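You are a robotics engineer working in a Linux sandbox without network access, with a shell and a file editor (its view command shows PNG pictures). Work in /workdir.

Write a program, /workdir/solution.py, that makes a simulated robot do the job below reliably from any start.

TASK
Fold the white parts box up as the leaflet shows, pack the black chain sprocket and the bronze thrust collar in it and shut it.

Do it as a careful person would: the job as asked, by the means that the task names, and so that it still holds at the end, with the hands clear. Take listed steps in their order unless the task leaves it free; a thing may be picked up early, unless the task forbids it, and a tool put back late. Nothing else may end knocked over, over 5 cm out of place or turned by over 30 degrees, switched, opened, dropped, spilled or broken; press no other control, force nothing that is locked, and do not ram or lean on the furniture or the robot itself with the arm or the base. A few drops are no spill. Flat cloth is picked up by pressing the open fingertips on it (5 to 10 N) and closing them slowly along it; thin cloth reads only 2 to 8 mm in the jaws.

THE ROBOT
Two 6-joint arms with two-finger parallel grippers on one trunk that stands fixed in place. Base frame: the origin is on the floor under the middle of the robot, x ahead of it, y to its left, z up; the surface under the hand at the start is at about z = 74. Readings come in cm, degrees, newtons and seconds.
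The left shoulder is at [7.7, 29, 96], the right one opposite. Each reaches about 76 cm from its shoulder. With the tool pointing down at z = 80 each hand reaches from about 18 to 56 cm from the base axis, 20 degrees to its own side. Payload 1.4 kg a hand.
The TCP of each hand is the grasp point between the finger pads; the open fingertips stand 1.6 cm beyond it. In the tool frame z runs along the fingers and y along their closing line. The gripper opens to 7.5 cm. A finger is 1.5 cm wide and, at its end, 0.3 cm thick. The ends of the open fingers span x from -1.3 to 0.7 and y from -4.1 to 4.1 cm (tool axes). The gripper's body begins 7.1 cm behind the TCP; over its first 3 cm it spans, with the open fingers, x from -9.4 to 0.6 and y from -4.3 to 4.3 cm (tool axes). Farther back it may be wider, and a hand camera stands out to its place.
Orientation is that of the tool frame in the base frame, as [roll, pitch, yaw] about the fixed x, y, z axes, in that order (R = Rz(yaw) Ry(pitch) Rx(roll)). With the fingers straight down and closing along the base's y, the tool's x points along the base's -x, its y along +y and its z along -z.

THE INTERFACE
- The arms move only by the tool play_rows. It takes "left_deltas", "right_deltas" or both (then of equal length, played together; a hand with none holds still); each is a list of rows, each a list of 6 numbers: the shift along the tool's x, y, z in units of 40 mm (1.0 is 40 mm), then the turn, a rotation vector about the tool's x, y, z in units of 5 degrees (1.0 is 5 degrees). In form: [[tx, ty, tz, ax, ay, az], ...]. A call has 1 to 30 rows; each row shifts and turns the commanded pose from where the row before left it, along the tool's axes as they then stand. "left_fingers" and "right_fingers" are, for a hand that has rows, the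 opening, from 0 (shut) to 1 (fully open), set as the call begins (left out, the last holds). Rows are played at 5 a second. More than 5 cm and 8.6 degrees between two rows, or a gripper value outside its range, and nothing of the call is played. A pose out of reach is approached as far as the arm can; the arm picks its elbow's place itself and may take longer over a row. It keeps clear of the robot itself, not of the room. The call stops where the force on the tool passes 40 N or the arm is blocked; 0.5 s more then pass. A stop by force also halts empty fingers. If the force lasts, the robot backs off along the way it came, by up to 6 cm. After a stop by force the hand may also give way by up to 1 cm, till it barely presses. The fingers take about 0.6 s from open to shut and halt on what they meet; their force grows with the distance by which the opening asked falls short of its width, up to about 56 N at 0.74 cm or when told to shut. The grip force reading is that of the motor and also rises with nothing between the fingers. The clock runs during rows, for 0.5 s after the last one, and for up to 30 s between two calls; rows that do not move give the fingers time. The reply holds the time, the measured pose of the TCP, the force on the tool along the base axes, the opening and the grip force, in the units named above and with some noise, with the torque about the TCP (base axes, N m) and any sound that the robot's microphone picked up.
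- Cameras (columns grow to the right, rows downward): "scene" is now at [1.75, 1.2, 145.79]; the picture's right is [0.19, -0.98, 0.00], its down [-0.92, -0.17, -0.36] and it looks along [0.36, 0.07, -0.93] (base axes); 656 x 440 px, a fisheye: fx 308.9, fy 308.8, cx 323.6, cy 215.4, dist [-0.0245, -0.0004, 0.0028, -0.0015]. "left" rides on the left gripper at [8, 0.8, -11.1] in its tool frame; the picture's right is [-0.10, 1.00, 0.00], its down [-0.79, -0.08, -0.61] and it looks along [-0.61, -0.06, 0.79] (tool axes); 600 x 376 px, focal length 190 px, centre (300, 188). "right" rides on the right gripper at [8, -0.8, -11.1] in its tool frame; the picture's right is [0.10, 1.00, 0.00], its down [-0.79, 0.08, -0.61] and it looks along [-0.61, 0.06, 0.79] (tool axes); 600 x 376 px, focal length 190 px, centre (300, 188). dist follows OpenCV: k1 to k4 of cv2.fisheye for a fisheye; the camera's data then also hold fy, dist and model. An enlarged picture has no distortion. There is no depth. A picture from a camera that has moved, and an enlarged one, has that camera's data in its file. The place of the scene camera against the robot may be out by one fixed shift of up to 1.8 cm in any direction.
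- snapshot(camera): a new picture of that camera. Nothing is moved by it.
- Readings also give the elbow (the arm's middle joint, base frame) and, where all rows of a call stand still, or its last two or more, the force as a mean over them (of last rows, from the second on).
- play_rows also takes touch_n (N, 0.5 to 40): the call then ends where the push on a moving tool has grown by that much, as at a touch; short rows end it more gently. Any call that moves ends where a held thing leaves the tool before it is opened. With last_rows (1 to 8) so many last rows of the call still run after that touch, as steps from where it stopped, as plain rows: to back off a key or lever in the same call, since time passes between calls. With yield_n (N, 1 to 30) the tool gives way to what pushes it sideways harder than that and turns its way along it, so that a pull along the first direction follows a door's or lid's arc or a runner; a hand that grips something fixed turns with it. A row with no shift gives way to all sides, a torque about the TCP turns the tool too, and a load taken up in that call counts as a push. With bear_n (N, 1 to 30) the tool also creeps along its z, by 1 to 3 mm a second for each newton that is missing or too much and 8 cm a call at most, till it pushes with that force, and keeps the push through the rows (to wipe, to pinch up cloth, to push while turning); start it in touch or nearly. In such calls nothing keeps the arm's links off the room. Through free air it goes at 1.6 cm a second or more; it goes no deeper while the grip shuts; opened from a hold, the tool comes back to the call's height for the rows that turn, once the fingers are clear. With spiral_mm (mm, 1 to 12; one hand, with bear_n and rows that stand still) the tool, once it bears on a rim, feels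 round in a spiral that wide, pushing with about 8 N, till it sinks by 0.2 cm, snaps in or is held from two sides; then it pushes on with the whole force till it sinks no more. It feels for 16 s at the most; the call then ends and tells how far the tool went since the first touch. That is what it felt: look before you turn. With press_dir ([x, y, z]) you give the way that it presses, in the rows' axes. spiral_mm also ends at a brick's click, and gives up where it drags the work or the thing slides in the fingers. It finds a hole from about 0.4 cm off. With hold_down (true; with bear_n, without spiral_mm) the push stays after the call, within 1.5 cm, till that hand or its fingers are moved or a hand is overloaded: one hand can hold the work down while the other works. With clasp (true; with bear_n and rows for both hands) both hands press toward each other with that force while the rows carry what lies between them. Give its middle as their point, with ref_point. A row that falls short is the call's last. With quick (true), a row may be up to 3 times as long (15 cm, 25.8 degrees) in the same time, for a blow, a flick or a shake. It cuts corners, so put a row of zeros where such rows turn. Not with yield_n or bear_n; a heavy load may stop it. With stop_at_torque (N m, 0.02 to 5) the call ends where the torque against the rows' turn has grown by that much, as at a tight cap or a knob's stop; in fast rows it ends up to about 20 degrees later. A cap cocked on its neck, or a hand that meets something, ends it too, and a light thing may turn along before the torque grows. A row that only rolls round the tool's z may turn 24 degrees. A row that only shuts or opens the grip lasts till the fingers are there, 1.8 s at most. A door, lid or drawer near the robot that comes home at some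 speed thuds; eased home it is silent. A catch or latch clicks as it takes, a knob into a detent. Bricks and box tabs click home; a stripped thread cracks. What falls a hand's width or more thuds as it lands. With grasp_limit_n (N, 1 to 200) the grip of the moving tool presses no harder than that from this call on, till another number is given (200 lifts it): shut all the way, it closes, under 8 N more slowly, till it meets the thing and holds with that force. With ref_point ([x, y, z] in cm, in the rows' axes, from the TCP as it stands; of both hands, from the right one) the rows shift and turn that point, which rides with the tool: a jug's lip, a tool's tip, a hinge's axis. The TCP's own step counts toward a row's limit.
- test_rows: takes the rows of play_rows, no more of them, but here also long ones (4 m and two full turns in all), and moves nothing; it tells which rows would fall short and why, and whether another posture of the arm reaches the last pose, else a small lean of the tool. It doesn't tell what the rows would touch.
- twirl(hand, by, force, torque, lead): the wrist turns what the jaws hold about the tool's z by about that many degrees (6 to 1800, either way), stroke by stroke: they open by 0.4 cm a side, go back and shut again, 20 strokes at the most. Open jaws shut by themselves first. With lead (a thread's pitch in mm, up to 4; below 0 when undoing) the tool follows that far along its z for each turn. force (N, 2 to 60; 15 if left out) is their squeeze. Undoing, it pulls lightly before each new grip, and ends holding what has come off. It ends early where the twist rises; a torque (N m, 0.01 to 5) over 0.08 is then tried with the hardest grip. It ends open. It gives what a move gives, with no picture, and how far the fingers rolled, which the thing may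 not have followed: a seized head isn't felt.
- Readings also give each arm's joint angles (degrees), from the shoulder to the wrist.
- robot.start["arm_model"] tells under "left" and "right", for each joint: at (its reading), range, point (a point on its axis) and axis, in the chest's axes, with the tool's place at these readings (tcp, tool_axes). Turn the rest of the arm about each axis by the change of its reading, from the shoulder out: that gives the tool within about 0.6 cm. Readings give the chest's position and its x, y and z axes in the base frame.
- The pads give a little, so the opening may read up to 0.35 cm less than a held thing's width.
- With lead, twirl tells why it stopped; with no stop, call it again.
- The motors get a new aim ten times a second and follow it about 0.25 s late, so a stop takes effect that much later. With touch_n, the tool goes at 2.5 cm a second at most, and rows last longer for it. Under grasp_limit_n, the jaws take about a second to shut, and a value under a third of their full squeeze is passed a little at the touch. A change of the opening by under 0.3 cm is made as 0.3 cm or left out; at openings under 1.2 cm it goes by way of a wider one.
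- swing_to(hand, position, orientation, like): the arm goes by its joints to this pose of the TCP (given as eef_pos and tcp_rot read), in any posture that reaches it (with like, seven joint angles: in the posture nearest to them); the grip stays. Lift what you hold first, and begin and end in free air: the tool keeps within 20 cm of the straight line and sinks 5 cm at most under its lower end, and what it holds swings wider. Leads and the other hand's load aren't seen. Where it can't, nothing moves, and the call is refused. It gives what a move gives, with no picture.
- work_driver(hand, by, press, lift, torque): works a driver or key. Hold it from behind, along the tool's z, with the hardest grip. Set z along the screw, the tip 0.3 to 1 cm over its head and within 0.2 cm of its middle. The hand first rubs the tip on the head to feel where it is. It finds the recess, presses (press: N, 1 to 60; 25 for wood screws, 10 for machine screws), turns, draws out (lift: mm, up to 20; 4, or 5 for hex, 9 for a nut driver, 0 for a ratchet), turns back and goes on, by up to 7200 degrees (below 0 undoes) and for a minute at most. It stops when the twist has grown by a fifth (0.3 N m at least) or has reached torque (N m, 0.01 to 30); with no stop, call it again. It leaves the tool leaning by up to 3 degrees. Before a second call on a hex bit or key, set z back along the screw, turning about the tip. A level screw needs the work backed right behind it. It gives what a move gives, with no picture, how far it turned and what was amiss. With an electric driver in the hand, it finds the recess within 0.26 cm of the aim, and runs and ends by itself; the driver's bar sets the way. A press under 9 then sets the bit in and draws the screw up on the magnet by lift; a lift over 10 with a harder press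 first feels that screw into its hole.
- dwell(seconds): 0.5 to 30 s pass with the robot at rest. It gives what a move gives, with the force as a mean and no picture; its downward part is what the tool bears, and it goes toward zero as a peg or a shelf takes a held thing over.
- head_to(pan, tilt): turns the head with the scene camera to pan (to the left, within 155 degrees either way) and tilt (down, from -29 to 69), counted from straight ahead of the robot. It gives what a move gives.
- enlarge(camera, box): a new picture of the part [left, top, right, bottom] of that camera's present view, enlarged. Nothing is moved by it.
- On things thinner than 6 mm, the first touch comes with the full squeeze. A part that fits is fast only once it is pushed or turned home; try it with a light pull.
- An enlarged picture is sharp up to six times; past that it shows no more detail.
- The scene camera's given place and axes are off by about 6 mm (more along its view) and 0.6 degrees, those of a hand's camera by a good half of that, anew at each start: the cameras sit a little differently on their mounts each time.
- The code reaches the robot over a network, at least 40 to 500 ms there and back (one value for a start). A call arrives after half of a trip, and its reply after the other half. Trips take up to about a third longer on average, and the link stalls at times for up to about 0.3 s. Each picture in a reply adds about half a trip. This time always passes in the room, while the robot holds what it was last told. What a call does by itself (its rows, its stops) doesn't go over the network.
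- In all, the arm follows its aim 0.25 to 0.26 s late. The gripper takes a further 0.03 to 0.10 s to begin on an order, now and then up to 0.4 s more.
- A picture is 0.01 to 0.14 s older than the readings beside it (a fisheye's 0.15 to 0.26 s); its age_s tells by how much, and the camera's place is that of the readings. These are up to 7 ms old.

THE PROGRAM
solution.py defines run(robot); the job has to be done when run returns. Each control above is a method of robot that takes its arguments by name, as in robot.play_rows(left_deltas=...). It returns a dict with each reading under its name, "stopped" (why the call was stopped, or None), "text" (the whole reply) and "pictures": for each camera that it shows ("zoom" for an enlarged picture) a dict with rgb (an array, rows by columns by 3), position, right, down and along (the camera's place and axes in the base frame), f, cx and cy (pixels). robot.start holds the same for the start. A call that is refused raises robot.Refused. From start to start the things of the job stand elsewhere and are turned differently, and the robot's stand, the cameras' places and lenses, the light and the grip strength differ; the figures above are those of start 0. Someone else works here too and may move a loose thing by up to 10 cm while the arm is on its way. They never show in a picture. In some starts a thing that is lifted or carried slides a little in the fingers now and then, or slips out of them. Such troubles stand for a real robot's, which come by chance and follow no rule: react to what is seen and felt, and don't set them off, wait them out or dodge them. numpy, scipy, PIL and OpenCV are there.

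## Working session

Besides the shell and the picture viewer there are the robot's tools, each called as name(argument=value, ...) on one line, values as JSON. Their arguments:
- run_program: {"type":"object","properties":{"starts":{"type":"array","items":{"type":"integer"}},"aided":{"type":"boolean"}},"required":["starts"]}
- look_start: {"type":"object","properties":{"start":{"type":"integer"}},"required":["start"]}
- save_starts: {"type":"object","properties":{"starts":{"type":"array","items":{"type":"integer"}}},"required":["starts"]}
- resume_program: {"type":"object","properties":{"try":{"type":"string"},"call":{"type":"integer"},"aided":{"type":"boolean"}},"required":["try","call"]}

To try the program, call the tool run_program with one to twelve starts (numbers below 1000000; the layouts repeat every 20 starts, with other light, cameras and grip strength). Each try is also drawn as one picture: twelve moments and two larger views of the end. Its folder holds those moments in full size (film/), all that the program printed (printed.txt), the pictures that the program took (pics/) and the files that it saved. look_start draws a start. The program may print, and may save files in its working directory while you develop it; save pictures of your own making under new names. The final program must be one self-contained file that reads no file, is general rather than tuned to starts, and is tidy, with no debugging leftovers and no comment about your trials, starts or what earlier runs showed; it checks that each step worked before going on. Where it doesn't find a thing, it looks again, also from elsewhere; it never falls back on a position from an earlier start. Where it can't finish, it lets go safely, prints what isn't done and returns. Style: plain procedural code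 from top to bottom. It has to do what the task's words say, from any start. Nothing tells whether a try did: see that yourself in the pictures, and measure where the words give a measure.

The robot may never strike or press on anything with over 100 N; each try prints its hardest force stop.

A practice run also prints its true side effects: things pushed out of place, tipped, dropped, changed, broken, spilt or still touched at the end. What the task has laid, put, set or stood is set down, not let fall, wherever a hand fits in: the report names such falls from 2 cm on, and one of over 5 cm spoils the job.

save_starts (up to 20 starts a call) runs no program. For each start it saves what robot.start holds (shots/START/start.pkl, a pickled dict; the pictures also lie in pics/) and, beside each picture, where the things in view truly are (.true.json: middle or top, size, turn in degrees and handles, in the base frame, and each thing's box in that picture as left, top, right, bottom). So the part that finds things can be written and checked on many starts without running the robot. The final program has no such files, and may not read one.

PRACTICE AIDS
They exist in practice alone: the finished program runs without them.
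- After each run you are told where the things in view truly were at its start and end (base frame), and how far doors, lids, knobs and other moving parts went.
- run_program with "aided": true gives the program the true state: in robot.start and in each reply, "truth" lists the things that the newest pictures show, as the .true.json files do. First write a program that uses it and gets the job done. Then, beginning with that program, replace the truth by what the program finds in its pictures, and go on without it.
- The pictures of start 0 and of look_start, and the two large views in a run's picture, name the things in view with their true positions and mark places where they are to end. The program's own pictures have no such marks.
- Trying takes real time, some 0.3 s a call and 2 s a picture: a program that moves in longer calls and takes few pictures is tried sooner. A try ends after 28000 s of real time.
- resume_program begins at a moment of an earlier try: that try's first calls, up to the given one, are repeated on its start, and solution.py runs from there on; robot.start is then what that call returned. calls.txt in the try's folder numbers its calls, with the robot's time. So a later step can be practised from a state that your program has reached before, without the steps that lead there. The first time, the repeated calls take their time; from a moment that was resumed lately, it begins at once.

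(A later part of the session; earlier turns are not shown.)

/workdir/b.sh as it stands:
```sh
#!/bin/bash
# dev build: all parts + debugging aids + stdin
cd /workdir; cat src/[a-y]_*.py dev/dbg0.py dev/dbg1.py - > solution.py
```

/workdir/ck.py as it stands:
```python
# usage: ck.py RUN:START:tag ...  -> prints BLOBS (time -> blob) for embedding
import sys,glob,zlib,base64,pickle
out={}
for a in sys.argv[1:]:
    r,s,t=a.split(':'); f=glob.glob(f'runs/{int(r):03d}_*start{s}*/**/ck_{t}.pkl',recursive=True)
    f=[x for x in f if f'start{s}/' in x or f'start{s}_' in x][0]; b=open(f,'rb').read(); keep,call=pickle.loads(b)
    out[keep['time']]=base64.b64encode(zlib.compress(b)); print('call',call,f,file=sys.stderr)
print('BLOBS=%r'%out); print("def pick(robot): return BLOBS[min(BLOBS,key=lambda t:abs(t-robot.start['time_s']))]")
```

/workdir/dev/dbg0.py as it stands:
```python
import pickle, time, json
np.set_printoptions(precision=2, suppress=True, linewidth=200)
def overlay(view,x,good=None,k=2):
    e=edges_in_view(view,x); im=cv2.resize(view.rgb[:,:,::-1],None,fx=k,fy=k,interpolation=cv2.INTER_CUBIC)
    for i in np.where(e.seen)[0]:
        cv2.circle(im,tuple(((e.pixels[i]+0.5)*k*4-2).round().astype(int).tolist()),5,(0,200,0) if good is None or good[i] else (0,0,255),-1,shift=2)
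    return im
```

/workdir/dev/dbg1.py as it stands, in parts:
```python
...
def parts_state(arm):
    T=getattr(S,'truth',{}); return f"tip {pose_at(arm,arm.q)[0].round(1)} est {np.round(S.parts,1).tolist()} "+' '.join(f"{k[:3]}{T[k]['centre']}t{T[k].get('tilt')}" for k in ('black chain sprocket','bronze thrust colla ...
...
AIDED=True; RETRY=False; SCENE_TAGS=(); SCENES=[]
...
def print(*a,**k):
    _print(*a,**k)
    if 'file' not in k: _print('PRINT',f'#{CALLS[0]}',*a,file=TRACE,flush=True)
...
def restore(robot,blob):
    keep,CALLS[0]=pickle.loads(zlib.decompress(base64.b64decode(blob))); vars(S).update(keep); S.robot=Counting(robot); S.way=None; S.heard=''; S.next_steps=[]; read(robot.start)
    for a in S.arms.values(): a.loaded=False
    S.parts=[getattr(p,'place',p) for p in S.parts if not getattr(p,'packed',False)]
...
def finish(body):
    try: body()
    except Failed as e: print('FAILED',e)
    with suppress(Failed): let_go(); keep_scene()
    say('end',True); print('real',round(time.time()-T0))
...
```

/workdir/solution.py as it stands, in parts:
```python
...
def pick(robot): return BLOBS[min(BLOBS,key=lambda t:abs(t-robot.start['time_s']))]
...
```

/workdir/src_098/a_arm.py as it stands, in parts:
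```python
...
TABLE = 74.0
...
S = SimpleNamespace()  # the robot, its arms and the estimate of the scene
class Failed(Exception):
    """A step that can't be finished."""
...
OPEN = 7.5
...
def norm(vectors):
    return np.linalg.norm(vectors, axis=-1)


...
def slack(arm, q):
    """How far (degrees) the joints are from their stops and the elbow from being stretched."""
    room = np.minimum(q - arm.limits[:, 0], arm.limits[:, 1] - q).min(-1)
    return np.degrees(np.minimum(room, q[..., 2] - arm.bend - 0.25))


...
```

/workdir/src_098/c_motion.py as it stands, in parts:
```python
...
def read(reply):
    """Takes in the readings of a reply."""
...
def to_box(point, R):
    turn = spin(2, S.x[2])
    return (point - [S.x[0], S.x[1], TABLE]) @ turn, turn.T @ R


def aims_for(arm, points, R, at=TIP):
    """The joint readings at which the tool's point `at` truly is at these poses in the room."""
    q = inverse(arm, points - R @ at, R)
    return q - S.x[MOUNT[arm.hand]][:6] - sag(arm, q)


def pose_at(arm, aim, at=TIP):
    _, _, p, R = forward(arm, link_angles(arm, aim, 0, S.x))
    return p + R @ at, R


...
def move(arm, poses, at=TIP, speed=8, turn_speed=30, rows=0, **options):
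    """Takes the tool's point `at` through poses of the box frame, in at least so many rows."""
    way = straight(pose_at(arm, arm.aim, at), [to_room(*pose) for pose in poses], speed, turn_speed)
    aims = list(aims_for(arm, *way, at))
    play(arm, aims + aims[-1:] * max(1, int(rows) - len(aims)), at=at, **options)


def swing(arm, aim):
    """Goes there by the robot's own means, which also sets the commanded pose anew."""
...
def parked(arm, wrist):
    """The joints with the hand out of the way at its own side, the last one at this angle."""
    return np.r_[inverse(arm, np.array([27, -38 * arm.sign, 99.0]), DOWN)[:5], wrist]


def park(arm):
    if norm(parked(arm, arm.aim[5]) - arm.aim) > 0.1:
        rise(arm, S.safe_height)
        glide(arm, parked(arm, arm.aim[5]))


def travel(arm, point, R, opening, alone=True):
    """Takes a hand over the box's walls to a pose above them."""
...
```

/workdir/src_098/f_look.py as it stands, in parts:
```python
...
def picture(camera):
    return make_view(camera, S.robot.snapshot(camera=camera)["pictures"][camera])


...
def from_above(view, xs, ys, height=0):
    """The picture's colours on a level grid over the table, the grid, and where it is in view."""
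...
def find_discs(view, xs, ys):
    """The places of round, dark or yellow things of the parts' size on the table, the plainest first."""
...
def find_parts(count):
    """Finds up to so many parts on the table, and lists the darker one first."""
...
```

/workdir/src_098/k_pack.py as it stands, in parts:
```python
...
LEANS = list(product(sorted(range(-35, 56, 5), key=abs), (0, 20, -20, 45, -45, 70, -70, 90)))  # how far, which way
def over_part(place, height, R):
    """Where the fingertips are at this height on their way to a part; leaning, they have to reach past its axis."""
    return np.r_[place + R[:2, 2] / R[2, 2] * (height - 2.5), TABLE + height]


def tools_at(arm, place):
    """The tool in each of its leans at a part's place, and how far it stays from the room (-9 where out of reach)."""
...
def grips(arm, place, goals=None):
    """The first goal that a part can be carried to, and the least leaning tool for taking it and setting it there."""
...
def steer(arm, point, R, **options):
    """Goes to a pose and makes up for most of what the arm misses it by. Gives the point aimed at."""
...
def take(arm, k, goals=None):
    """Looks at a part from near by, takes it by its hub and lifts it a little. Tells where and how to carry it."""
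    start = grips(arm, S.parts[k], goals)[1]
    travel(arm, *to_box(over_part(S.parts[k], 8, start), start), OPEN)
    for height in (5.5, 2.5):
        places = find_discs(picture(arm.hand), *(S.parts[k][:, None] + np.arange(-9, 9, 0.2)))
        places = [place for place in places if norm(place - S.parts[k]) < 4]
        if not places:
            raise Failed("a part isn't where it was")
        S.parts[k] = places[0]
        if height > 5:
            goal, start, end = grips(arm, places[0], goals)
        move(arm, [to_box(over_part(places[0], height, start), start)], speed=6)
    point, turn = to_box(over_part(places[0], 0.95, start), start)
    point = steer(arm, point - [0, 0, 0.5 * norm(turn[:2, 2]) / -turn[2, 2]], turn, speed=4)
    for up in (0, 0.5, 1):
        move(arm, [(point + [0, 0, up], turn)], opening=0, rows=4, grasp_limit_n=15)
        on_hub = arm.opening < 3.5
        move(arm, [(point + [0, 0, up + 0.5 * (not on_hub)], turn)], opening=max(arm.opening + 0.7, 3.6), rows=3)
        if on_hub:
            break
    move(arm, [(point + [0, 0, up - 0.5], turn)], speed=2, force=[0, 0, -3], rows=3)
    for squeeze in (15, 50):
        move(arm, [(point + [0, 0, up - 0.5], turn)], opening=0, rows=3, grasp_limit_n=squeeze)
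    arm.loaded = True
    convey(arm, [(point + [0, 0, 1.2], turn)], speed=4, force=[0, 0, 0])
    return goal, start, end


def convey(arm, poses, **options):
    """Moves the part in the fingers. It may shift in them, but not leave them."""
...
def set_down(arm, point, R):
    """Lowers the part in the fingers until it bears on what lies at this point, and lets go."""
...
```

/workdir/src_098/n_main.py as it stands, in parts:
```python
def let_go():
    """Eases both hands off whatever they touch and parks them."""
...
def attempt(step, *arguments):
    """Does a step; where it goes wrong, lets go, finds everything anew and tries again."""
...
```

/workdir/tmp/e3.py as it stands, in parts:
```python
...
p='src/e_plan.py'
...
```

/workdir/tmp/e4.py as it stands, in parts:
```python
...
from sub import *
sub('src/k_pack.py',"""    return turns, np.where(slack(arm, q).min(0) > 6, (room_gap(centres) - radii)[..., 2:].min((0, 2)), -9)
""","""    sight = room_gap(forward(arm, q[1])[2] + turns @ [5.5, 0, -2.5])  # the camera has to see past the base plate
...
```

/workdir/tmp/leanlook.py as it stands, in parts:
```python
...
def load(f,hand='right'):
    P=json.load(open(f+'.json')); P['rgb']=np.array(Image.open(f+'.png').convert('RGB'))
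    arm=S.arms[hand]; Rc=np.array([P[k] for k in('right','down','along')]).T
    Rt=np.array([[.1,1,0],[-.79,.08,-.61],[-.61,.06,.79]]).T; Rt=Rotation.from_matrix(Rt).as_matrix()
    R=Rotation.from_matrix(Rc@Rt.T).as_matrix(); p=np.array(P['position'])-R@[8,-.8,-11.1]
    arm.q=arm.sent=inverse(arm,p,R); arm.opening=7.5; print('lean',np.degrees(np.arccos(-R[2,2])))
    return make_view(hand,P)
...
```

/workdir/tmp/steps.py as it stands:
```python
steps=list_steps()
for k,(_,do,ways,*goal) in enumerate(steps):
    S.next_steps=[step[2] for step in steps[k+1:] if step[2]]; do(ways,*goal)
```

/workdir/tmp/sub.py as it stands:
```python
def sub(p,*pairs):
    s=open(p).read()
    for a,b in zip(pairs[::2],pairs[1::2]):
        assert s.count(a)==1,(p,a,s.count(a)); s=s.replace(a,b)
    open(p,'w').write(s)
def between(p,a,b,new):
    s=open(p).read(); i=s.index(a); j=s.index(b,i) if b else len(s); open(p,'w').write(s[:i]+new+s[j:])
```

```bash
cd /workdir; export OMP_NUM_THREADS=1; python3 - <<'E'
import sys; sys.path.insert(0,'tmp')
from sub import sub
sub('src/k_pack.py','''        places = find_discs(picture(arm.hand), *(S.parts[k][:, None] + np.arange(-9, 9, 0.2)))
        places = [place for place in places if norm(place - S.parts[k]) < 4]
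''','''        places = find_discs(picture(arm.hand), *(S.parts[k][:, None] + np.arange(-11, 11, 0.2)))
        places = [place for place in places
                  if norm(place - S.parts[k]) < 7.5 and norm(place - [*S.parts, S.x[:2]]).argmin() == k]
''')
E
(python3 ck.py 95:71:0; cat <<'E'
RETRY=True; AIDED=False
real_grips=grips
def forced(arm,place,goals=None):
    starts,gaps=tools_at(arm,place); ends,eg=tools_at(arm,goals[0])
    good=np.minimum(gaps,eg)>np.clip(np.minimum(gaps,eg).max()-0.3,-2.5,1.2)
    if not good.any(): raise Failed('no lean')
    print('lean',LEANS[good.argmax()],gaps[good.argmax()],eg[good.argmax()])
    return goals[0],starts[good.argmax()],ends[good.argmax()]
def put_at(k,spot):
    global grips
    arm=S.arms['right']; spot=np.array(spot,float); grips=forced
    try: goal,start,end=take(arm,k,[spot])
    finally: grips=real_grips
    low=TABLE+2.7
    convey(arm,[to_box(np.r_[S.parts[k],low],start),to_box(np.r_[goal,low],end)],speed=12)
    set_down(arm,*to_box(np.r_[goal,TABLE],end)); S.parts[k]=goal
    print('put',k,goal,parts_state(arm))
def run(robot):
    def body():
        restore(robot,pick(robot))
        k=int(np.argmax([p[0] for p in S.parts]))
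        for spot in ((52,-32.5),(46,-34),(55,-31),(58,-27)):
            try:
                put_at(k,spot); park(S.arms['right']); find_parts(2); k=int(np.argmax([p[0] for p in S.parts]))
                print('found',S.parts); attempt(put_aside); print('aside',parts_state(S.arms['right']))
            except Failed as e:
                print('FAILED',spot,e); let_go(); find_parts(2)
            k=int(np.argmax([p[0] for p in S.parts]))
    finish(body)
E
) | ./b.sh
```

```text
call 70 runs/095_start71/ck_0.pkl
```

resume_program(try="095_start71", call=70, aided=true)

```text
start 71: the program ran to its end; ended at 631 s after 300 calls; force stops 0; side effects: none; picture: runs/100_start71/film.png
truly, at the start (base frame, cm): white parts box middle [28.4, 18.3, 74.1], turned -17.0 degrees; black chain sprocket middle [36.8, -6.4, 74.8], turned 119.0 degrees; white parts box inside top [28.4, 18.4, 74.3], turned -17.0 degrees; bronze thrust collar middle [27.3, -12.2, 74.8], turned -147.0 degrees; white parts box right back ear middle [41.4, 25.0, 74.1], turned to 0.0 degrees (shut 90.0, open 0.0); white parts box back wall middle [31.5, 28.2, 74.1], turned to -0.0 degrees (shut 90.0, open 0.0); white parts box right side middle [38.3, 15.2, 74.1], turned to -0.0 degrees (shut 90.0, open 0.0); white parts box right lid wing middle [43.4, 35.2, 74.1], turned to 0.0 degrees (shut 90.0, open 0.0); white parts box lid middle [34.5, 37.7, 74.1], turned to 0.0 degrees (shut 90.0, open 0.0); white parts box left back ear middle [21.5, 31.2, 74.1], turned to 0.0 degrees (shut 90.0, open 0.0); white parts box right front ear middle [35.2, 5.4, 74.1], turned to -0.0 degrees (shut 90.0, open 0.0); white parts box left side middle [18.4, 21.4, 74.1], turned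 to -0.0 degrees (shut 90.0, open 0.0); white parts box left lid wing middle [25.7, 40.8, 74.1], turned to 0.0 degrees (shut 90.0, open 0.0); white parts box front wall middle [25.3, 8.3, 74.1], turned to -0.0 degrees (shut 90.0, open 0.0); white parts box lid flap middle [37.3, 46.7, 74.1], turned to 0.0 degrees (shut 90.0, open 0.0); white parts box wall top middle [24.3, 5.4, 74.1], turned to -0.0 degrees (shut 90.0, open 0.0)
truly, at the end (base frame, cm): white parts box middle [28.4, 18.3, 74.1], turned -17.0 degrees; black chain sprocket middle [32.3, -33.3, 74.8], turned 45.0 degrees; white parts box inside top [28.4, 18.4, 74.3], turned -17.0 degrees; bronze thrust collar middle [49.2, -26.8, 74.8], turned 168.0 degrees; white parts box left lid wing middle [25.7, 40.8, 74.1], turned to 0.0 degrees (shut 90.0, open 0.0); white parts box lid middle [34.5, 37.7, 74.1], turned to 0.0 degrees (shut 90.0, open 0.0); white parts box left back ear middle [21.5, 31.2, 74.1], turned to 0.0 degrees (shut 90.0, open 0.0); white parts box back wall middle [31.5, 28.2, 74.1], turned to -0.0 degrees (shut 90.0, open 0.0); white parts box lid flap middle [37.3, 46.7, 74.1], turned to 0.0 degrees (shut 90.0, open 0.0); white parts box right lid wing middle [43.4, 35.2, 74.1], turned to 0.0 degrees (shut 90.0, open 0.0); white parts box left side middle [18.4, 21.4, 74.1], turned to -0.0 degrees (shut 90.0, open 0.0); white parts box right back ear middle [41.4, 25.0, 74.1], turned to 0.0 degrees (shut 90.0, open 0.0); white parts box right side middle [38.3, 15.2, 74.1], turned to -0.0 degrees (shut 90.0, open 0.0); white parts box left front ear middle [15.4, 11.6, 74.1], turned to -0.0 degrees (shut 90.0, open 0.0); white parts box front wall middle [25.3, 8.3, 74.1], turned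 to -0.0 degrees (shut 90.0, open 0.0); white parts box wall top middle [24.3, 5.4, 74.1], turned to -0.0 degrees (shut 90.0, open 0.0)
truly, parts that move: white parts box right back ear turns from 90 (shut) to 0 (open) degrees: 0 at the start, 0 to 0 on the way, 0 at the end; white parts box back wall turns from 90 (shut) to 0 (open) degrees: -0 at the start, -0 to -0 on the way, -0 at the end; white parts box right side turns from 90 (shut) to 0 (open) degrees: -0 at the start, -0 to -0 on the way, -0 at the end; white parts box right lid wing turns from 90 (shut) to 0 (open) degrees: 0 at the start, 0 to 0 on the way, 0 at the end; white parts box lid turns from 90 (shut) to 0 (open) degrees: 0 at the start, 0 to 0 on the way, 0 at the end; white parts box left back ear turns from 90 (shut) to 0 (open) degrees: 0 at the start, 0 to 0 on the way, 0 at the end; white parts box right front ear turns from 90 (shut) to 0 (open) degrees: -0 at the start, -0 to -0 on the way, -0 at the end; white parts box left side turns from 90 (shut) to 0 (open) degrees: -0 at the start, -0 to -0 on the way, -0 at the end
lean (-30, 90) 4.7671470129783815 -2.1576883801590894
lean (-30, 90) 4.46244460249945 -2.1576883801590894
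put 0 [ 52.  -32.5] tip [ 51.8 -27.4  81.3] est [[52.0, -32.5], [29.0, -32.5]] bla[49.1, -32.6, 74.8]t0 bro[26.0, -33.4, 74.8]t0
found [array([ 47.21, -32.74]), array([ 24.29, -33.55])]
aside tip [ 49.5 -20.7  82.5] est [[50.0, -25.5], [29.0, -32.5]] bla[47.9, -24.9, 74.8]t0 bro[26.5, -33.0, 74.8]t0
lean (-10, 90) -0.028006639836316127 -0.6359768736440146
lean (-5, 90) 0.4964361126131436 -0.7615285359844222
put 0 [ 46. -34.] tip [ 45.7 -32.8  82.5] est [[46.0, -34.0], [29.0, -32.5]] bla[43.2, -34.9, 74.8]t0 bro[26.5, -33.0, 74.8]t0
found [array([ 41.5 , -34.98]), array([ 24.74, -33.19])]
aside tip [ 49.7 -26.   82.1] est [[35.0, -32.5], [50.0, -25.5]] bla[32.3, -33.3, 74.8]t0 bro[48.1, -27.3, 74.8]t0
lean (55, -70) 4.316042049468677 -0.6523701989512716
lean (55, -70) 5.718950722330695 -0.6523701989512716
put 1 [ 55. -31.] tip [ 51.2 -19.3  81.9] est [[35.0, -32.5], [55.0, -31.0]] bla[32.3, -33.3, 74.8]t0 bro[52.7, -31.6, 74.8]t0
found [array([ 30.42, -33.4 ]), array([ 50.87, -31.73])]
a part isn't where it was; trying again
a part isn't where it was; trying again
a part isn't where it was; trying again
a part isn't where it was; trying again
a part isn't where it was; trying again
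FAILED (55, -31) a part isn't where it was
lean (50, -70) -1.3416380688086462 2.2775102362388706
lean (55, -70) 0.7215921643130401 2.8311451120868076
put 1 [ 58. -27.] tip [ 53.5 -15.6  82.3] est [[30.4, -33.3], [58.0, -27.0]] bla[32.3, -33.3, 74.8]t0 bro[55.8, -28.6, 74.8]t0
found [array([ 30.43, -33.31]), array([ 53.98, -28.65])]
aside tip [ 49.  -25.7  82.4] est [[30.4, -33.3], [50.0, -25.5]] bla[32.3, -33.3, 74.8]t0 bro[49.2, -26.8, 74.8]t0
631 #370 end  B[28.4, 18.3, 74.1],-17,0
real 449
```

```bash
cd /workdir; grep -n -B3 "PRINT.*isn't where" runs/100_start71/trace.txt | cut -c1-150 | head -12; ls runs/100_start71/pics | grep right.png | tr '\n' ' '
```

```text
178-#253 park:3 r [ 20.8 -49.6  24. ] d [ 0.2 -0.3  0.3] F [4. 1. 1.] op 4.28 g 0   B[28.4, 18.3, 74.1],-17,0
179-PRINT #255 found [array([ 30.42, -33.4 ]), array([ 50.87, -31.73])]
180-#257 travel:9 r [ 33.6 -40.4   8. ] d [ 0.1 -0.   0.1] F [-5. -4. -0.] op 7.47 g 0   B[28.4, 18.3, 74.1],-17,0
181:PRINT #258 a part isn't where it was; trying again
--
183-== 450 #261 let_go   B[28.4, 18.3, 74.1],-17,0
184-  look 0 #263 s ok=True 209/0.94 dpose [-1.5 -0.1] -0.3 {} 0.1s  B[28.4, 18.3, 74.1],-17,0
185-#266 travel:9 r [ 37.  -37.3   8. ] d [0.1 0.  0. ] F [-5. -3.  0.] op 7.47 g 0   B[28.4, 18.3, 74.1],-17,0
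186:PRINT #267 a part isn't where it was; trying again
--
188-== 465 #270 let_go   B[28.4, 18.3, 74.1],-17,0
189-  look 1 #272 s ok=True 208/0.94 dpose [-1.5 -0.1] -0.3 {} 0.1s  B[28.4, 18.3, 74.1],-17,0
092_right.png 094_right.png 128_right.png 130_right.png 153_right.png 156_right.png 185_right.png 187_right.png 213_right.png 215_right.png 238_right.png 240_right.png 263_right.png 265_right.png 298_right.png 307_right.png 316_right.png 325_right.png 334_right.png 343_right.png 350_right.png 352_right.png 383_right.png 385_right.png 
```

```bash
cd /workdir; export OMP_NUM_THREADS=1; sed -i '/^v=load/,$d' tmp/leanlook.py; cp tmp/leanlook.py tmp/ll2.py; cat >> tmp/ll2.py <<'E'
im=Image.new('RGB',(1040,880))
for i,n in enumerate((298,307)):
    v=load(f'runs/100_start71/pics/{n}_right')
    c=np.array([50.9,-31.7])
    print(find_discs(v,*(c[:,None]+np.arange(-11,11,.2))),S.top)
    col,_,free=from_above(v,*(c[:,None]+np.arange(-11,11,.05)),0.5); col[~free]*=.5
    im.paste(Image.fromarray(v.rgb),(0,440*i)); im.paste(Image.fromarray(np.clip(col,0,255).astype(np.uint8)),(600,440*i))
im.save('tmp/v99.png')
E
python3 tmp/ll2.py
```

```text
lean 31.500274083800498
[] (np.float64(0.3527721526053964), array([ 56.9, -39.3]), array([[ 0.1,  0.2,  0.3,  0.4,  0.5,  1. ,  1. ,  1. ],
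       [ 0.1,  0.3,  0.3,  0.3,  0.5,  0.9,  0.9,  1. ],
       [ 0.1,  0.2,  0.2,  0.3,  0.5,  0.7,  0.8,  0.8],
       [-0.3, -0.2, -0.1, -0.1, -0.1, -0. ,  0. ,  0.2]]))
lean 31.819259899029532
[] (np.float64(0.36333575573437316), array([ 57.1, -39.3]), array([[ 0.1,  0.3,  0.3,  0.4,  0.5,  1. ,  1. ,  1. ],
       [ 0.1,  0.3,  0.3,  0.4,  0.4,  0.9,  1. ,  1. ],
       [ 0.1,  0.2,  0.3,  0.3,  0.4,  0.7,  0.9,  1. ],
       [-0.4, -0.3, -0.1, -0.1, -0.1, -0. ,  0. ,  0.1]]))
```

View /workdir/tmp/v99.png

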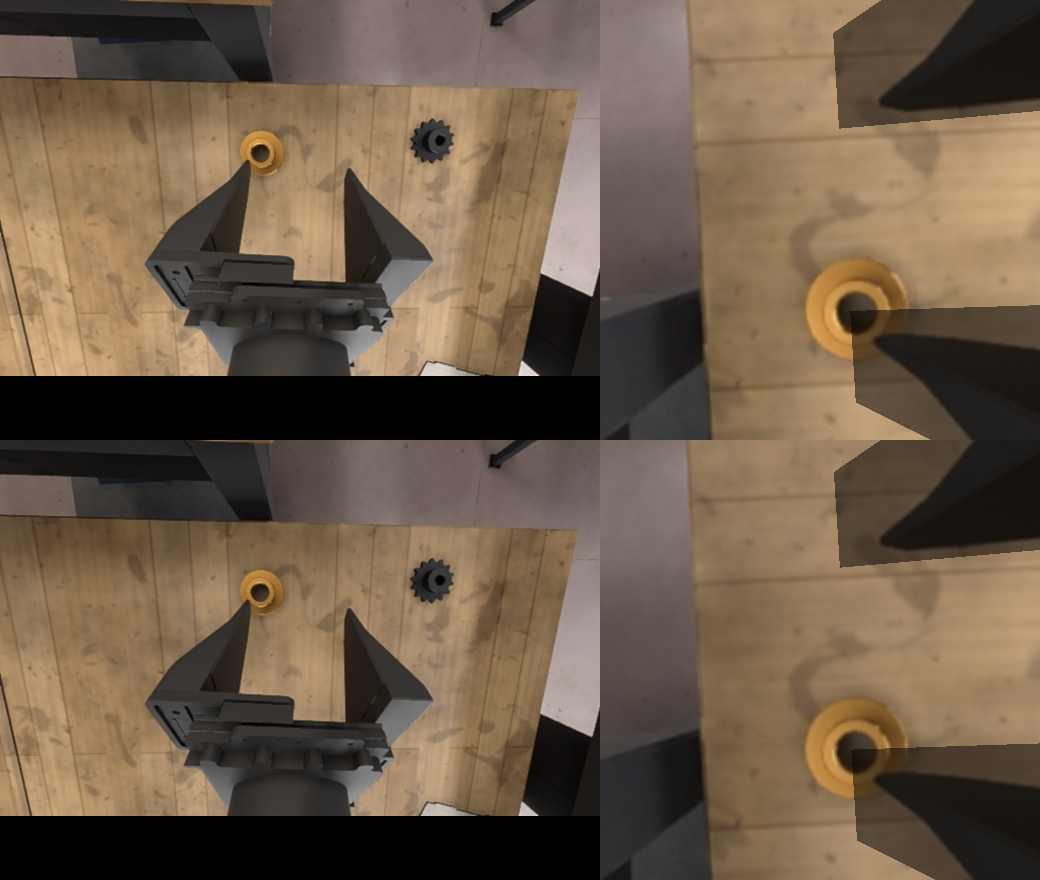

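```bash
cd /workdir; export OMP_NUM_THREADS=1; python3 - <<'E'
import sys; sys.path.insert(0,'tmp')
from sub import sub,between
between('src/k_pack.py','def take(arm, k','    point = steer(arm, point - [0, 0, 0.5','''def sight_part(arm, k):
    """Finds a part anew with the hand's camera; if need be from farther back, as a finger may hide it."""
    point, R = to_box(*pose_at(arm, arm.aim))
    for again in (False, True):
        if again:
            move(arm, [(point - R @ [3, 0, 5], R)])
        for place in find_discs(picture(arm.hand), *(S.parts[k][:, None] + np.arange(-11, 11, 0.2))):
            if norm(place - S.parts[k]) < 7.5 and norm(place - [*S.parts, S.x[:2]]).argmin() == k:
                S.parts[k] = place
                return
    raise Failed("a part isn't where it was")


def take(arm, k, goals=None):
    """Looks at a part from near by, takes it by its hub and lifts it a little. Tells where and how to carry it."""
    start = grips(arm, S.parts[k], goals)[1]
    travel(arm, *to_box(over_part(S.parts[k], 8, start), start), OPEN)
    sight_part(arm, k)
    goal, start, end = grips(arm, S.parts[k], goals)
    move(arm, [to_box(over_part(S.parts[k], 5.5, start), start)], speed=6)
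    sight_part(arm, k)
    move(arm, [to_box(over_part(S.parts[k], 2.5, start), start)], speed=6)
    point, turn = to_box(over_part(S.parts[k], 0.95, start), start)
''')
E
sed -n 46,85p src/k_pack.py; grep -n "find_discs" dry.py | cut -c1-200
```

```text
def sight_part(arm, k):
    """Finds a part anew with the hand's camera; if need be from farther back, as a finger may hide it."""
    point, R = to_box(*pose_at(arm, arm.aim))
    for again in (False, True):
        if again:
            move(arm, [(point - R @ [3, 0, 5], R)])
        for place in find_discs(picture(arm.hand), *(S.parts[k][:, None] + np.arange(-11, 11, 0.2))):
            if norm(place - S.parts[k]) < 7.5 and norm(place - [*S.parts, S.x[:2]]).argmin() == k:
                S.parts[k] = place
                return
    raise Failed("a part isn't where it was")


def take(arm, k, goals=None):
    """Looks at a part from near by, takes it by its hub and lifts it a little. Tells where and how to carry it."""
    start = grips(arm, S.parts[k], goals)[1]
    travel(arm, *to_box(over_part(S.parts[k], 8, start), start), OPEN)
    sight_part(arm, k)
    goal, start, end = grips(arm, S.parts[k], goals)
    move(arm, [to_box(over_part(S.parts[k], 5.5, start), start)], speed=6)
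    sight_part(arm, k)
    move(arm, [to_box(over_part(S.parts[k], 2.5, start), start)], speed=6)
    point, turn = to_box(over_part(S.parts[k], 0.95, start), start)
    point = steer(arm, point - [0, 0, 0.5 * norm(turn[:2, 2]) / -turn[2, 2]], turn, speed=4)
    for up in (0, 0.5, 1):
        move(arm, [(point + [0, 0, up], turn)], opening=0, rows=4, grasp_limit_n=15)
        on_hub = arm.opening < 3.5
        move(arm, [(point + [0, 0, up + 0.5 * (not on_hub)], turn)], opening=max(arm.opening + 0.7, 3.6), rows=3)
        if on_hub:
            break
    move(arm, [(point + [0, 0, up - 0.5], turn)], speed=2, force=[0, 0, -3], rows=3)
    for squeeze in (15, 50):
        move(arm, [(point + [0, 0, up - 0.5], turn)], opening=0, rows=3, grasp_limit_n=squeeze)
    arm.loaded = True
    convey(arm, [(point + [0, 0, 1.2], turn)], speed=4, force=[0, 0, 0])
    return goal, start, end


def convey(arm, poses, **options):
    """Moves the part in the fingers. It may shift in them, but not leave them."""
39:def find_discs(v,xs,ys): return [np.array([xs.mean(),ys.mean()])]
```

```bash
cd /workdir; export OMP_NUM_THREADS=1; grep -n "^25[3-6] " runs/100_start71/calls.txt; grep -c . runs/100_start71/calls.txt; (python3 ck.py 95:71:0; cat <<'E'
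RETRY=True; AIDED=False
def run(robot):
    def body():
        restore(robot,pick(robot))
        for arm in S.arms.values(): swing(arm,parked(arm,0))
        find_parts(2); print('found',S.parts); attempt(put_aside); print('aside',parts_state(S.arms['right']))
    finish(body)
E
) | ./b.sh
```

```text
253:253 431.7 s play_rows
254:254 433.0 s head_to
255:255 433.2 s snapshot
256:256 440.3 s play_rows
370call 70 runs/095_start71/ck_0.pkl
```

resume_program(try="100_start71", call=255, aided=true)

```text
start 71: the program ran to its end; ended at 527 s after 56 calls; force stops 0; side effects: none; picture: runs/101_start71/film.png
truly, at the start (base frame, cm): white parts box middle [28.4, 18.3, 74.1], turned -17.0 degrees; black chain sprocket middle [36.8, -6.4, 74.8], turned 119.0 degrees; white parts box inside top [28.4, 18.4, 74.3], turned -17.0 degrees; bronze thrust collar middle [27.3, -12.2, 74.8], turned -147.0 degrees; white parts box right back ear middle [41.4, 25.0, 74.1], turned to 0.0 degrees (shut 90.0, open 0.0); white parts box back wall middle [31.5, 28.2, 74.1], turned to -0.0 degrees (shut 90.0, open 0.0); white parts box right side middle [38.3, 15.2, 74.1], turned to -0.0 degrees (shut 90.0, open 0.0); white parts box right lid wing middle [43.4, 35.2, 74.1], turned to 0.0 degrees (shut 90.0, open 0.0); white parts box lid middle [34.5, 37.7, 74.1], turned to 0.0 degrees (shut 90.0, open 0.0); white parts box left back ear middle [21.5, 31.2, 74.1], turned to 0.0 degrees (shut 90.0, open 0.0); white parts box right front ear middle [35.2, 5.4, 74.1], turned to -0.0 degrees (shut 90.0, open 0.0); white parts box left side middle [18.4, 21.4, 74.1], turned to -0.0 degrees (shut 90.0, open 0.0); white parts box left lid wing middle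 [25.7, 40.8, 74.1], turned to 0.0 degrees (shut 90.0, open 0.0); white parts box front wall middle [25.3, 8.3, 74.1], turned to -0.0 degrees (shut 90.0, open 0.0); white parts box lid flap middle [37.3, 46.7, 74.1], turned to 0.0 degrees (shut 90.0, open 0.0); white parts box wall top middle [24.3, 5.4, 74.1], turned to -0.0 degrees (shut 90.0, open 0.0)
truly, at the end (base frame, cm): white parts box middle [28.4, 18.3, 74.1], turned -17.0 degrees; black chain sprocket middle [32.3, -33.3, 74.8], turned 45.0 degrees; white parts box inside top [28.4, 18.4, 74.3], turned -17.0 degrees; bronze thrust collar middle [52.7, -31.6, 74.8], turned 163.0 degrees; white parts box left lid wing middle [25.7, 40.8, 74.1], turned to 0.0 degrees (shut 90.0, open 0.0); white parts box lid middle [34.5, 37.7, 74.1], turned to 0.0 degrees (shut 90.0, open 0.0); white parts box left back ear middle [21.5, 31.2, 74.1], turned to 0.0 degrees (shut 90.0, open 0.0); white parts box back wall middle [31.5, 28.2, 74.1], turned to -0.0 degrees (shut 90.0, open 0.0); white parts box lid flap middle [37.3, 46.7, 74.1], turned to 0.0 degrees (shut 90.0, open 0.0); white parts box right lid wing middle [43.4, 35.2, 74.1], turned to 0.0 degrees (shut 90.0, open 0.0); white parts box left side middle [18.4, 21.4, 74.1], turned to -0.0 degrees (shut 90.0, open 0.0); white parts box right back ear middle [41.4, 25.0, 74.1], turned to 0.0 degrees (shut 90.0, open 0.0); white parts box right side middle [38.3, 15.2, 74.1], turned to -0.0 degrees (shut 90.0, open 0.0); white parts box left front ear middle [15.4, 11.6, 74.1], turned to -0.0 degrees (shut 90.0, open 0.0); white parts box front wall middle [25.3, 8.3, 74.1], turned to -0.0 degrees (shut 90.0, open 0.0); white parts box wall top middle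 [24.3, 5.4, 74.1], turned to -0.0 degrees (shut 90.0, open 0.0)
truly, parts that move: white parts box right back ear turns from 90 (shut) to 0 (open) degrees: 0 at the start, 0 to 0 on the way, 0 at the end; white parts box back wall turns from 90 (shut) to 0 (open) degrees: -0 at the start, -0 to -0 on the way, -0 at the end; white parts box right side turns from 90 (shut) to 0 (open) degrees: -0 at the start, -0 to -0 on the way, -0 at the end; white parts box right lid wing turns from 90 (shut) to 0 (open) degrees: 0 at the start, 0 to 0 on the way, 0 at the end; white parts box lid turns from 90 (shut) to 0 (open) degrees: 0 at the start, 0 to 0 on the way, 0 at the end; white parts box left back ear turns from 90 (shut) to 0 (open) degrees: 0 at the start, 0 to 0 on the way, 0 at the end; white parts box right front ear turns from 90 (shut) to 0 (open) degrees: -0 at the start, -0 to -0 on the way, -0 at the end; white parts box left side turns from 90 (shut) to 0 (open) degrees: -0 at the start, -0 to -0 on the way, -0 at the end
found [array([ 30.42, -33.39]), array([ 50.85, -31.73])]
a pose is out of the right arm's reach; trying again
a pose is out of the right arm's reach; trying again
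a pose is out of the right arm's reach; trying again
a pose is out of the right arm's reach; trying again
a pose is out of the right arm's reach; trying again
FAILED a pose is out of the right arm's reach
526 #126 end  B[28.4, 18.3, 74.1],-17,0
real 351
```

```bash
cd /workdir; export OMP_NUM_THREADS=1; cut -c1-200 runs/101_start71/trace.txt | sed -n 2,12p; cat > tmp/ll3.py <<'E'
exec(open('tmp/leanlook.py').read())
arm=S.arms['right']
for place in ([50.85,-31.73],[55,-31],[52,-32.5],[46,-34],[58,-27]):
    place=np.array(place); turns,gaps=tools_at(arm,place); good=gaps>np.clip(gaps.max()-.3,-2.5,1.2)
    print(place,LEANS[good.argmax()],gaps.max().round(1),[(LEANS[i],round(gaps[i],1)) for i in np.argsort(-gaps)[:5]])
    R=turns[good.argmax()]; p=over_part(place,8,R)
    print([slack(arm,aims_for(arm,p-R@b,R)).round(1) for b in ([0,0,0],[3,0,5],[0,0,5],[3,0,0],[3,0,2])])
E
python3 tmp/ll3.py
```

```text
PRINT #74 found [array([ 30.42, -33.39]), array([ 50.85, -31.73])]
#75 travel:9 r [ 33.6 -40.4   8. ] d [0.  0.5 0. ] F [-5. -3.  0.] op 7.47 g 0   B[28.4, 18.3, 74.1],-17,0
#76 sight_part:5 r [ 33.6 -40.4   8. ] d [0.  0.5 0. ] F [-5. -3.  0.] op 7.47 g 0 STOP  B[28.4, 18.3, 74.1],-17,0
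PRINT #76 a pose is out of the right arm's reach; trying again
#78 park:3 r [ 17.8 -58.   23.8] d [ 0.1 -0.3 -0.2] F [-3.  1. -2.] op 7.47 g 0   B[28.4, 18.3, 74.1],-17,0
== 450 #79 let_go   B[28.4, 18.3, 74.1],-17,0
  look 0 #81 s ok=True 208/0.94 dpose [-1.5 -0.1] -0.3 {} 0.2s  B[28.4, 18.3, 74.1],-17,0
#84 travel:9 r [ 36.9 -37.3   8. ] d [-0.1  0.8  0. ] F [-6. -4. -0.] op 7.47 g 0   B[28.4, 18.3, 74.1],-17,0
#85 sight_part:5 r [ 36.9 -37.3   8. ] d [-0.1  0.8  0. ] F [-6. -4. -0.] op 7.47 g 0 STOP  B[28.4, 18.3, 74.1],-17,0
PRINT #85 a pose is out of the right arm's reach; trying again
#87 park:3 r [ 21.9 -55.6  23.8] d [-0.1 -0.  -0.3] F [-3.  1. -2.] op 7.47 g 0   B[28.4, 18.3, 74.1],-17,0
[ 50.85 -31.73] (-30, 90) -1.2 [((55, -70), np.float64(-1.2)), ((50, -70), np.float64(-1.3)), ((-30, 90), np.float64(-1.4)), ((45, -70), np.float64(-1.5)), ((40, -70), np.float64(-1.6))]
[np.float64(10.6), np.float64(-5.3), np.float64(-1.9), np.float64(8.1), np.float64(3.3)]
[ 55 -31] (55, -70) -0.7 [((55, -70), np.float64(-0.7)), ((50, -70), np.float64(-1.2)), ((45, -70), np.float64(-1.8)), ((55, -45), np.float64(-2.4)), ((40, -70), np.float64(-2.5))]
[np.float64(19.1), np.float64(4.6), np.float64(4.9), np.float64(19.7), np.float64(13.8)]
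[ 52.  -32.5] (-30, 90) -1.9 [((55, -70), np.float64(-1.9)), ((-30, 90), np.float64(-2.2)), ((50, -70), np.float64(-2.4)), ((45, -70), np.float64(-2.5)), ((40, -70), np.float64(-2.6))]
[np.float64(7.6), np.float64(-12.0), np.float64(-6.2), np.float64(4.7), np.float64(-0.7)]
[ 46 -34] (-5, 90) -0.5 [((55, -20), np.float64(-0.5)), ((55, -45), np.float64(-0.6)), ((-10, 90), np.float64(-0.6)), ((-5, 90), np.float64(-0.8)), ((55, -70), np.float64(-1.0))]
[np.float64(29.5), np.float64(18.9), np.float64(19.6), np.float64(28.7), np.float64(24.9)]
[ 58 -27] (45, -70) 2.8 [((55, -70), np.float64(2.8)), ((50, -70), np.float64(2.3)), ((45, -70), np.float64(1.7)), ((55, -45), np.float64(1.2)), ((40, -70), np.float64(1.0))]
[np.float64(21.8), np.float64(8.5), np.float64(9.5), np.float64(20.9), np.float64(16.2)]
```

```bash
cd /workdir; export OMP_NUM_THREADS=1; sed -i 's/point - R @ \[3, 0, 5\]/point - R @ [3.5, 0, 0.5]/' src/k_pack.py; sed -i 's/point - R @ \[3, 0, 5\]/point - R @ [3.5, 0, 0.5]/' solution.py; grep -c "3.5, 0, 0.5" solution.py
```

```text
1
```

resume_program(try="100_start71", call=255, aided=true)

```text
start 71: the program ran to its end; ended at 503 s after 40 calls; force stops 0; side effects: none; picture: runs/102_start71/film.png
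truly, at the start (base frame, cm): white parts box middle [28.4, 18.3, 74.1], turned -17.0 degrees; black chain sprocket middle [36.8, -6.4, 74.8], turned 119.0 degrees; white parts box inside top [28.4, 18.4, 74.3], turned -17.0 degrees; bronze thrust collar middle [27.3, -12.2, 74.8], turned -147.0 degrees; white parts box right back ear middle [41.4, 25.0, 74.1], turned to 0.0 degrees (shut 90.0, open 0.0); white parts box back wall middle [31.5, 28.2, 74.1], turned to -0.0 degrees (shut 90.0, open 0.0); white parts box right side middle [38.3, 15.2, 74.1], turned to -0.0 degrees (shut 90.0, open 0.0); white parts box right lid wing middle [43.4, 35.2, 74.1], turned to 0.0 degrees (shut 90.0, open 0.0); white parts box lid middle [34.5, 37.7, 74.1], turned to 0.0 degrees (shut 90.0, open 0.0); white parts box left back ear middle [21.5, 31.2, 74.1], turned to 0.0 degrees (shut 90.0, open 0.0); white parts box right front ear middle [35.2, 5.4, 74.1], turned to -0.0 degrees (shut 90.0, open 0.0); white parts box left side middle [18.4, 21.4, 74.1], turned to -0.0 degrees (shut 90.0, open 0.0); white parts box left lid wing middle [25.7, 40.8, 74.1], turned to 0.0 degrees (shut 90.0, open 0.0); white parts box front wall middle [25.3, 8.3, 74.1], turned to -0.0 degrees (shut 90.0, open 0.0); white parts box lid flap middle [37.3, 46.7, 74.1], turned to 0.0 degrees (shut 90.0, open 0.0); white parts box wall top middle [24.3, 5.4, 74.1], turned to -0.0 degrees (shut 90.0, open 0.0)
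truly, at the end (base frame, cm): white parts box middle [28.4, 18.3, 74.1], turned -17.0 degrees; black chain sprocket middle [32.3, -33.3, 74.8], turned 45.0 degrees; white parts box inside top [28.4, 18.4, 74.3], turned -17.0 degrees; bronze thrust collar middle [47.7, -26.9, 74.8], turned 168.0 degrees; white parts box left lid wing middle [25.7, 40.8, 74.1], turned to 0.0 degrees (shut 90.0, open 0.0); white parts box lid middle [34.5, 37.7, 74.1], turned to 0.0 degrees (shut 90.0, open 0.0); white parts box left back ear middle [21.5, 31.2, 74.1], turned to 0.0 degrees (shut 90.0, open 0.0); white parts box back wall middle [31.5, 28.2, 74.1], turned to -0.0 degrees (shut 90.0, open 0.0); white parts box lid flap middle [37.3, 46.7, 74.1], turned to 0.0 degrees (shut 90.0, open 0.0); white parts box right lid wing middle [43.4, 35.2, 74.1], turned to 0.0 degrees (shut 90.0, open 0.0); white parts box left side middle [18.4, 21.4, 74.1], turned to -0.0 degrees (shut 90.0, open 0.0); white parts box right back ear middle [41.4, 25.0, 74.1], turned to 0.0 degrees (shut 90.0, open 0.0); white parts box right side middle [38.3, 15.2, 74.1], turned to -0.0 degrees (shut 90.0, open 0.0); white parts box left front ear middle [15.4, 11.6, 74.1], turned to -0.0 degrees (shut 90.0, open 0.0); white parts box front wall middle [25.3, 8.3, 74.1], turned to -0.0 degrees (shut 90.0, open 0.0); white parts box wall top middle [24.3, 5.4, 74.1], turned to -0.0 degrees (shut 90.0, open 0.0)
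truly, parts that move: white parts box right back ear turns from 90 (shut) to 0 (open) degrees: 0 at the start, 0 to 0 on the way, 0 at the end; white parts box back wall turns from 90 (shut) to 0 (open) degrees: -0 at the start, -0 to -0 on the way, -0 at the end; white parts box right side turns from 90 (shut) to 0 (open) degrees: -0 at the start, -0 to -0 on the way, -0 at the end; white parts box right lid wing turns from 90 (shut) to 0 (open) degrees: 0 at the start, 0 to 0 on the way, 0 at the end; white parts box lid turns from 90 (shut) to 0 (open) degrees: 0 at the start, 0 to 0 on the way, 0 at the end; white parts box left back ear turns from 90 (shut) to 0 (open) degrees: 0 at the start, 0 to 0 on the way, 0 at the end; white parts box right front ear turns from 90 (shut) to 0 (open) degrees: -0 at the start, -0 to -0 on the way, -0 at the end; white parts box left side turns from 90 (shut) to 0 (open) degrees: -0 at the start, -0 to -0 on the way, -0 at the end
found [array([ 30.43, -33.41]), array([ 50.85, -31.71])]
aside tip [ 44.6 -14.7  82.3] est [[30.4, -33.4], [50.0, -25.5]] bla[32.3, -33.3, 74.8]t0 bro[47.7, -26.9, 74.8]t0
502 #110 end  B[28.4, 18.3, 74.1],-17,0
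real 54
```

```bash
cd /workdir && export OMP_NUM_THREADS=1 && cat src/[a-z]_*.py > solution.py && wc -l solution.py && awk 'length>120' solution.py | wc -l && python3 -m pyflakes solution.py 2>&1 | head; ls src; cat tmp/all.sh
```

```text
1819 solution.py
0
python3.13: No module named pyflakes
a_arm.py
b_box.py
c_motion.py
d_vision.py
e_plan.py
f_look.py
g_fold.py
h_two.py
k_pack.py
l_lid.py
m_steps.py
n_main.py
z_run.py
#!/bin/bash
cd /workdir; seq ${1:-0} ${2:-19} | xargs -P2 -I{} sh -c 'python3 dry.py {} > tmp/dry_{}.txt 2>&1'
for n in $(seq ${1:-0} ${2:-19}); do echo "$n: drags $(grep -c ' drag ' tmp/dry_$n.txt) carries $(grep -c ' carry ' tmp/dry_$n.txt) | $(tail -1 tmp/dry_$n.txt)"; grep TIGHT tmp/dry_$n.txt | grep -v "hold_blank 3\|roll_front\|push_flap\|raise_front" | sort | uniq | head -4; done
```

```bash
cd /workdir && export OMP_NUM_THREADS=1 && cat > tmp/unused.py <<'E'
import ast,sys,builtins
src=open('solution.py').read(); t=ast.parse(src)
defs={}
for n in t.body:
    if isinstance(n,(ast.FunctionDef,ast.ClassDef)): defs[n.name]=n.lineno
    elif isinstance(n,ast.Assign):
        for x in ast.walk(n):
            if isinstance(x,ast.Name) and isinstance(x.ctx,ast.Store): defs[x.id]=n.lineno
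    elif isinstance(n,(ast.Import,ast.ImportFrom)):
        for a in n.names: defs[(a.asname or a.name).split('.')[0]]=n.lineno
used={x.id for x in ast.walk(t) if isinstance(x,ast.Name) and isinstance(x.ctx,ast.Load)}
print('unused',[d for d in defs if d not in used])
stored={x.id for x in ast.walk(t) if isinstance(x,ast.Name) and isinstance(x.ctx,ast.Store)}|{a.arg for x in ast.walk(t) if isinstance(x,ast.arguments) for a in x.args+x.kwonlyargs+([x.vararg] if x.vararg else [])+([x.kwarg] if x.kwarg else [])}|{x.name for x in ast.walk(t) if isinstance(x,(ast.FunctionDef,ast.ExceptHandler)) and x.name}
print('undefined',[u for u in used if u not in stored and u not in defs and not hasattr(builtins,u)])
E
python3 tmp/unused.py; grep -n "truth\|open(\|pickle\|AIDED\|RETRY" solution.py | head; cp solution.py tmp/final_103.py; rm -rf src_103; cp -r src src_103; time python3 dry.py 3 | tail -2
```

```text
unused ['run']
undefined []
  TIGHT push_flap 11 r arms/room/joint/table [ 7.3  8.2 31.1  6.1] {'flap': -0.6}
885s 396 shut_lid lid l cpu 0.1
real	0m3.120s
user	0m2.906s
sys	0m0.173s
```

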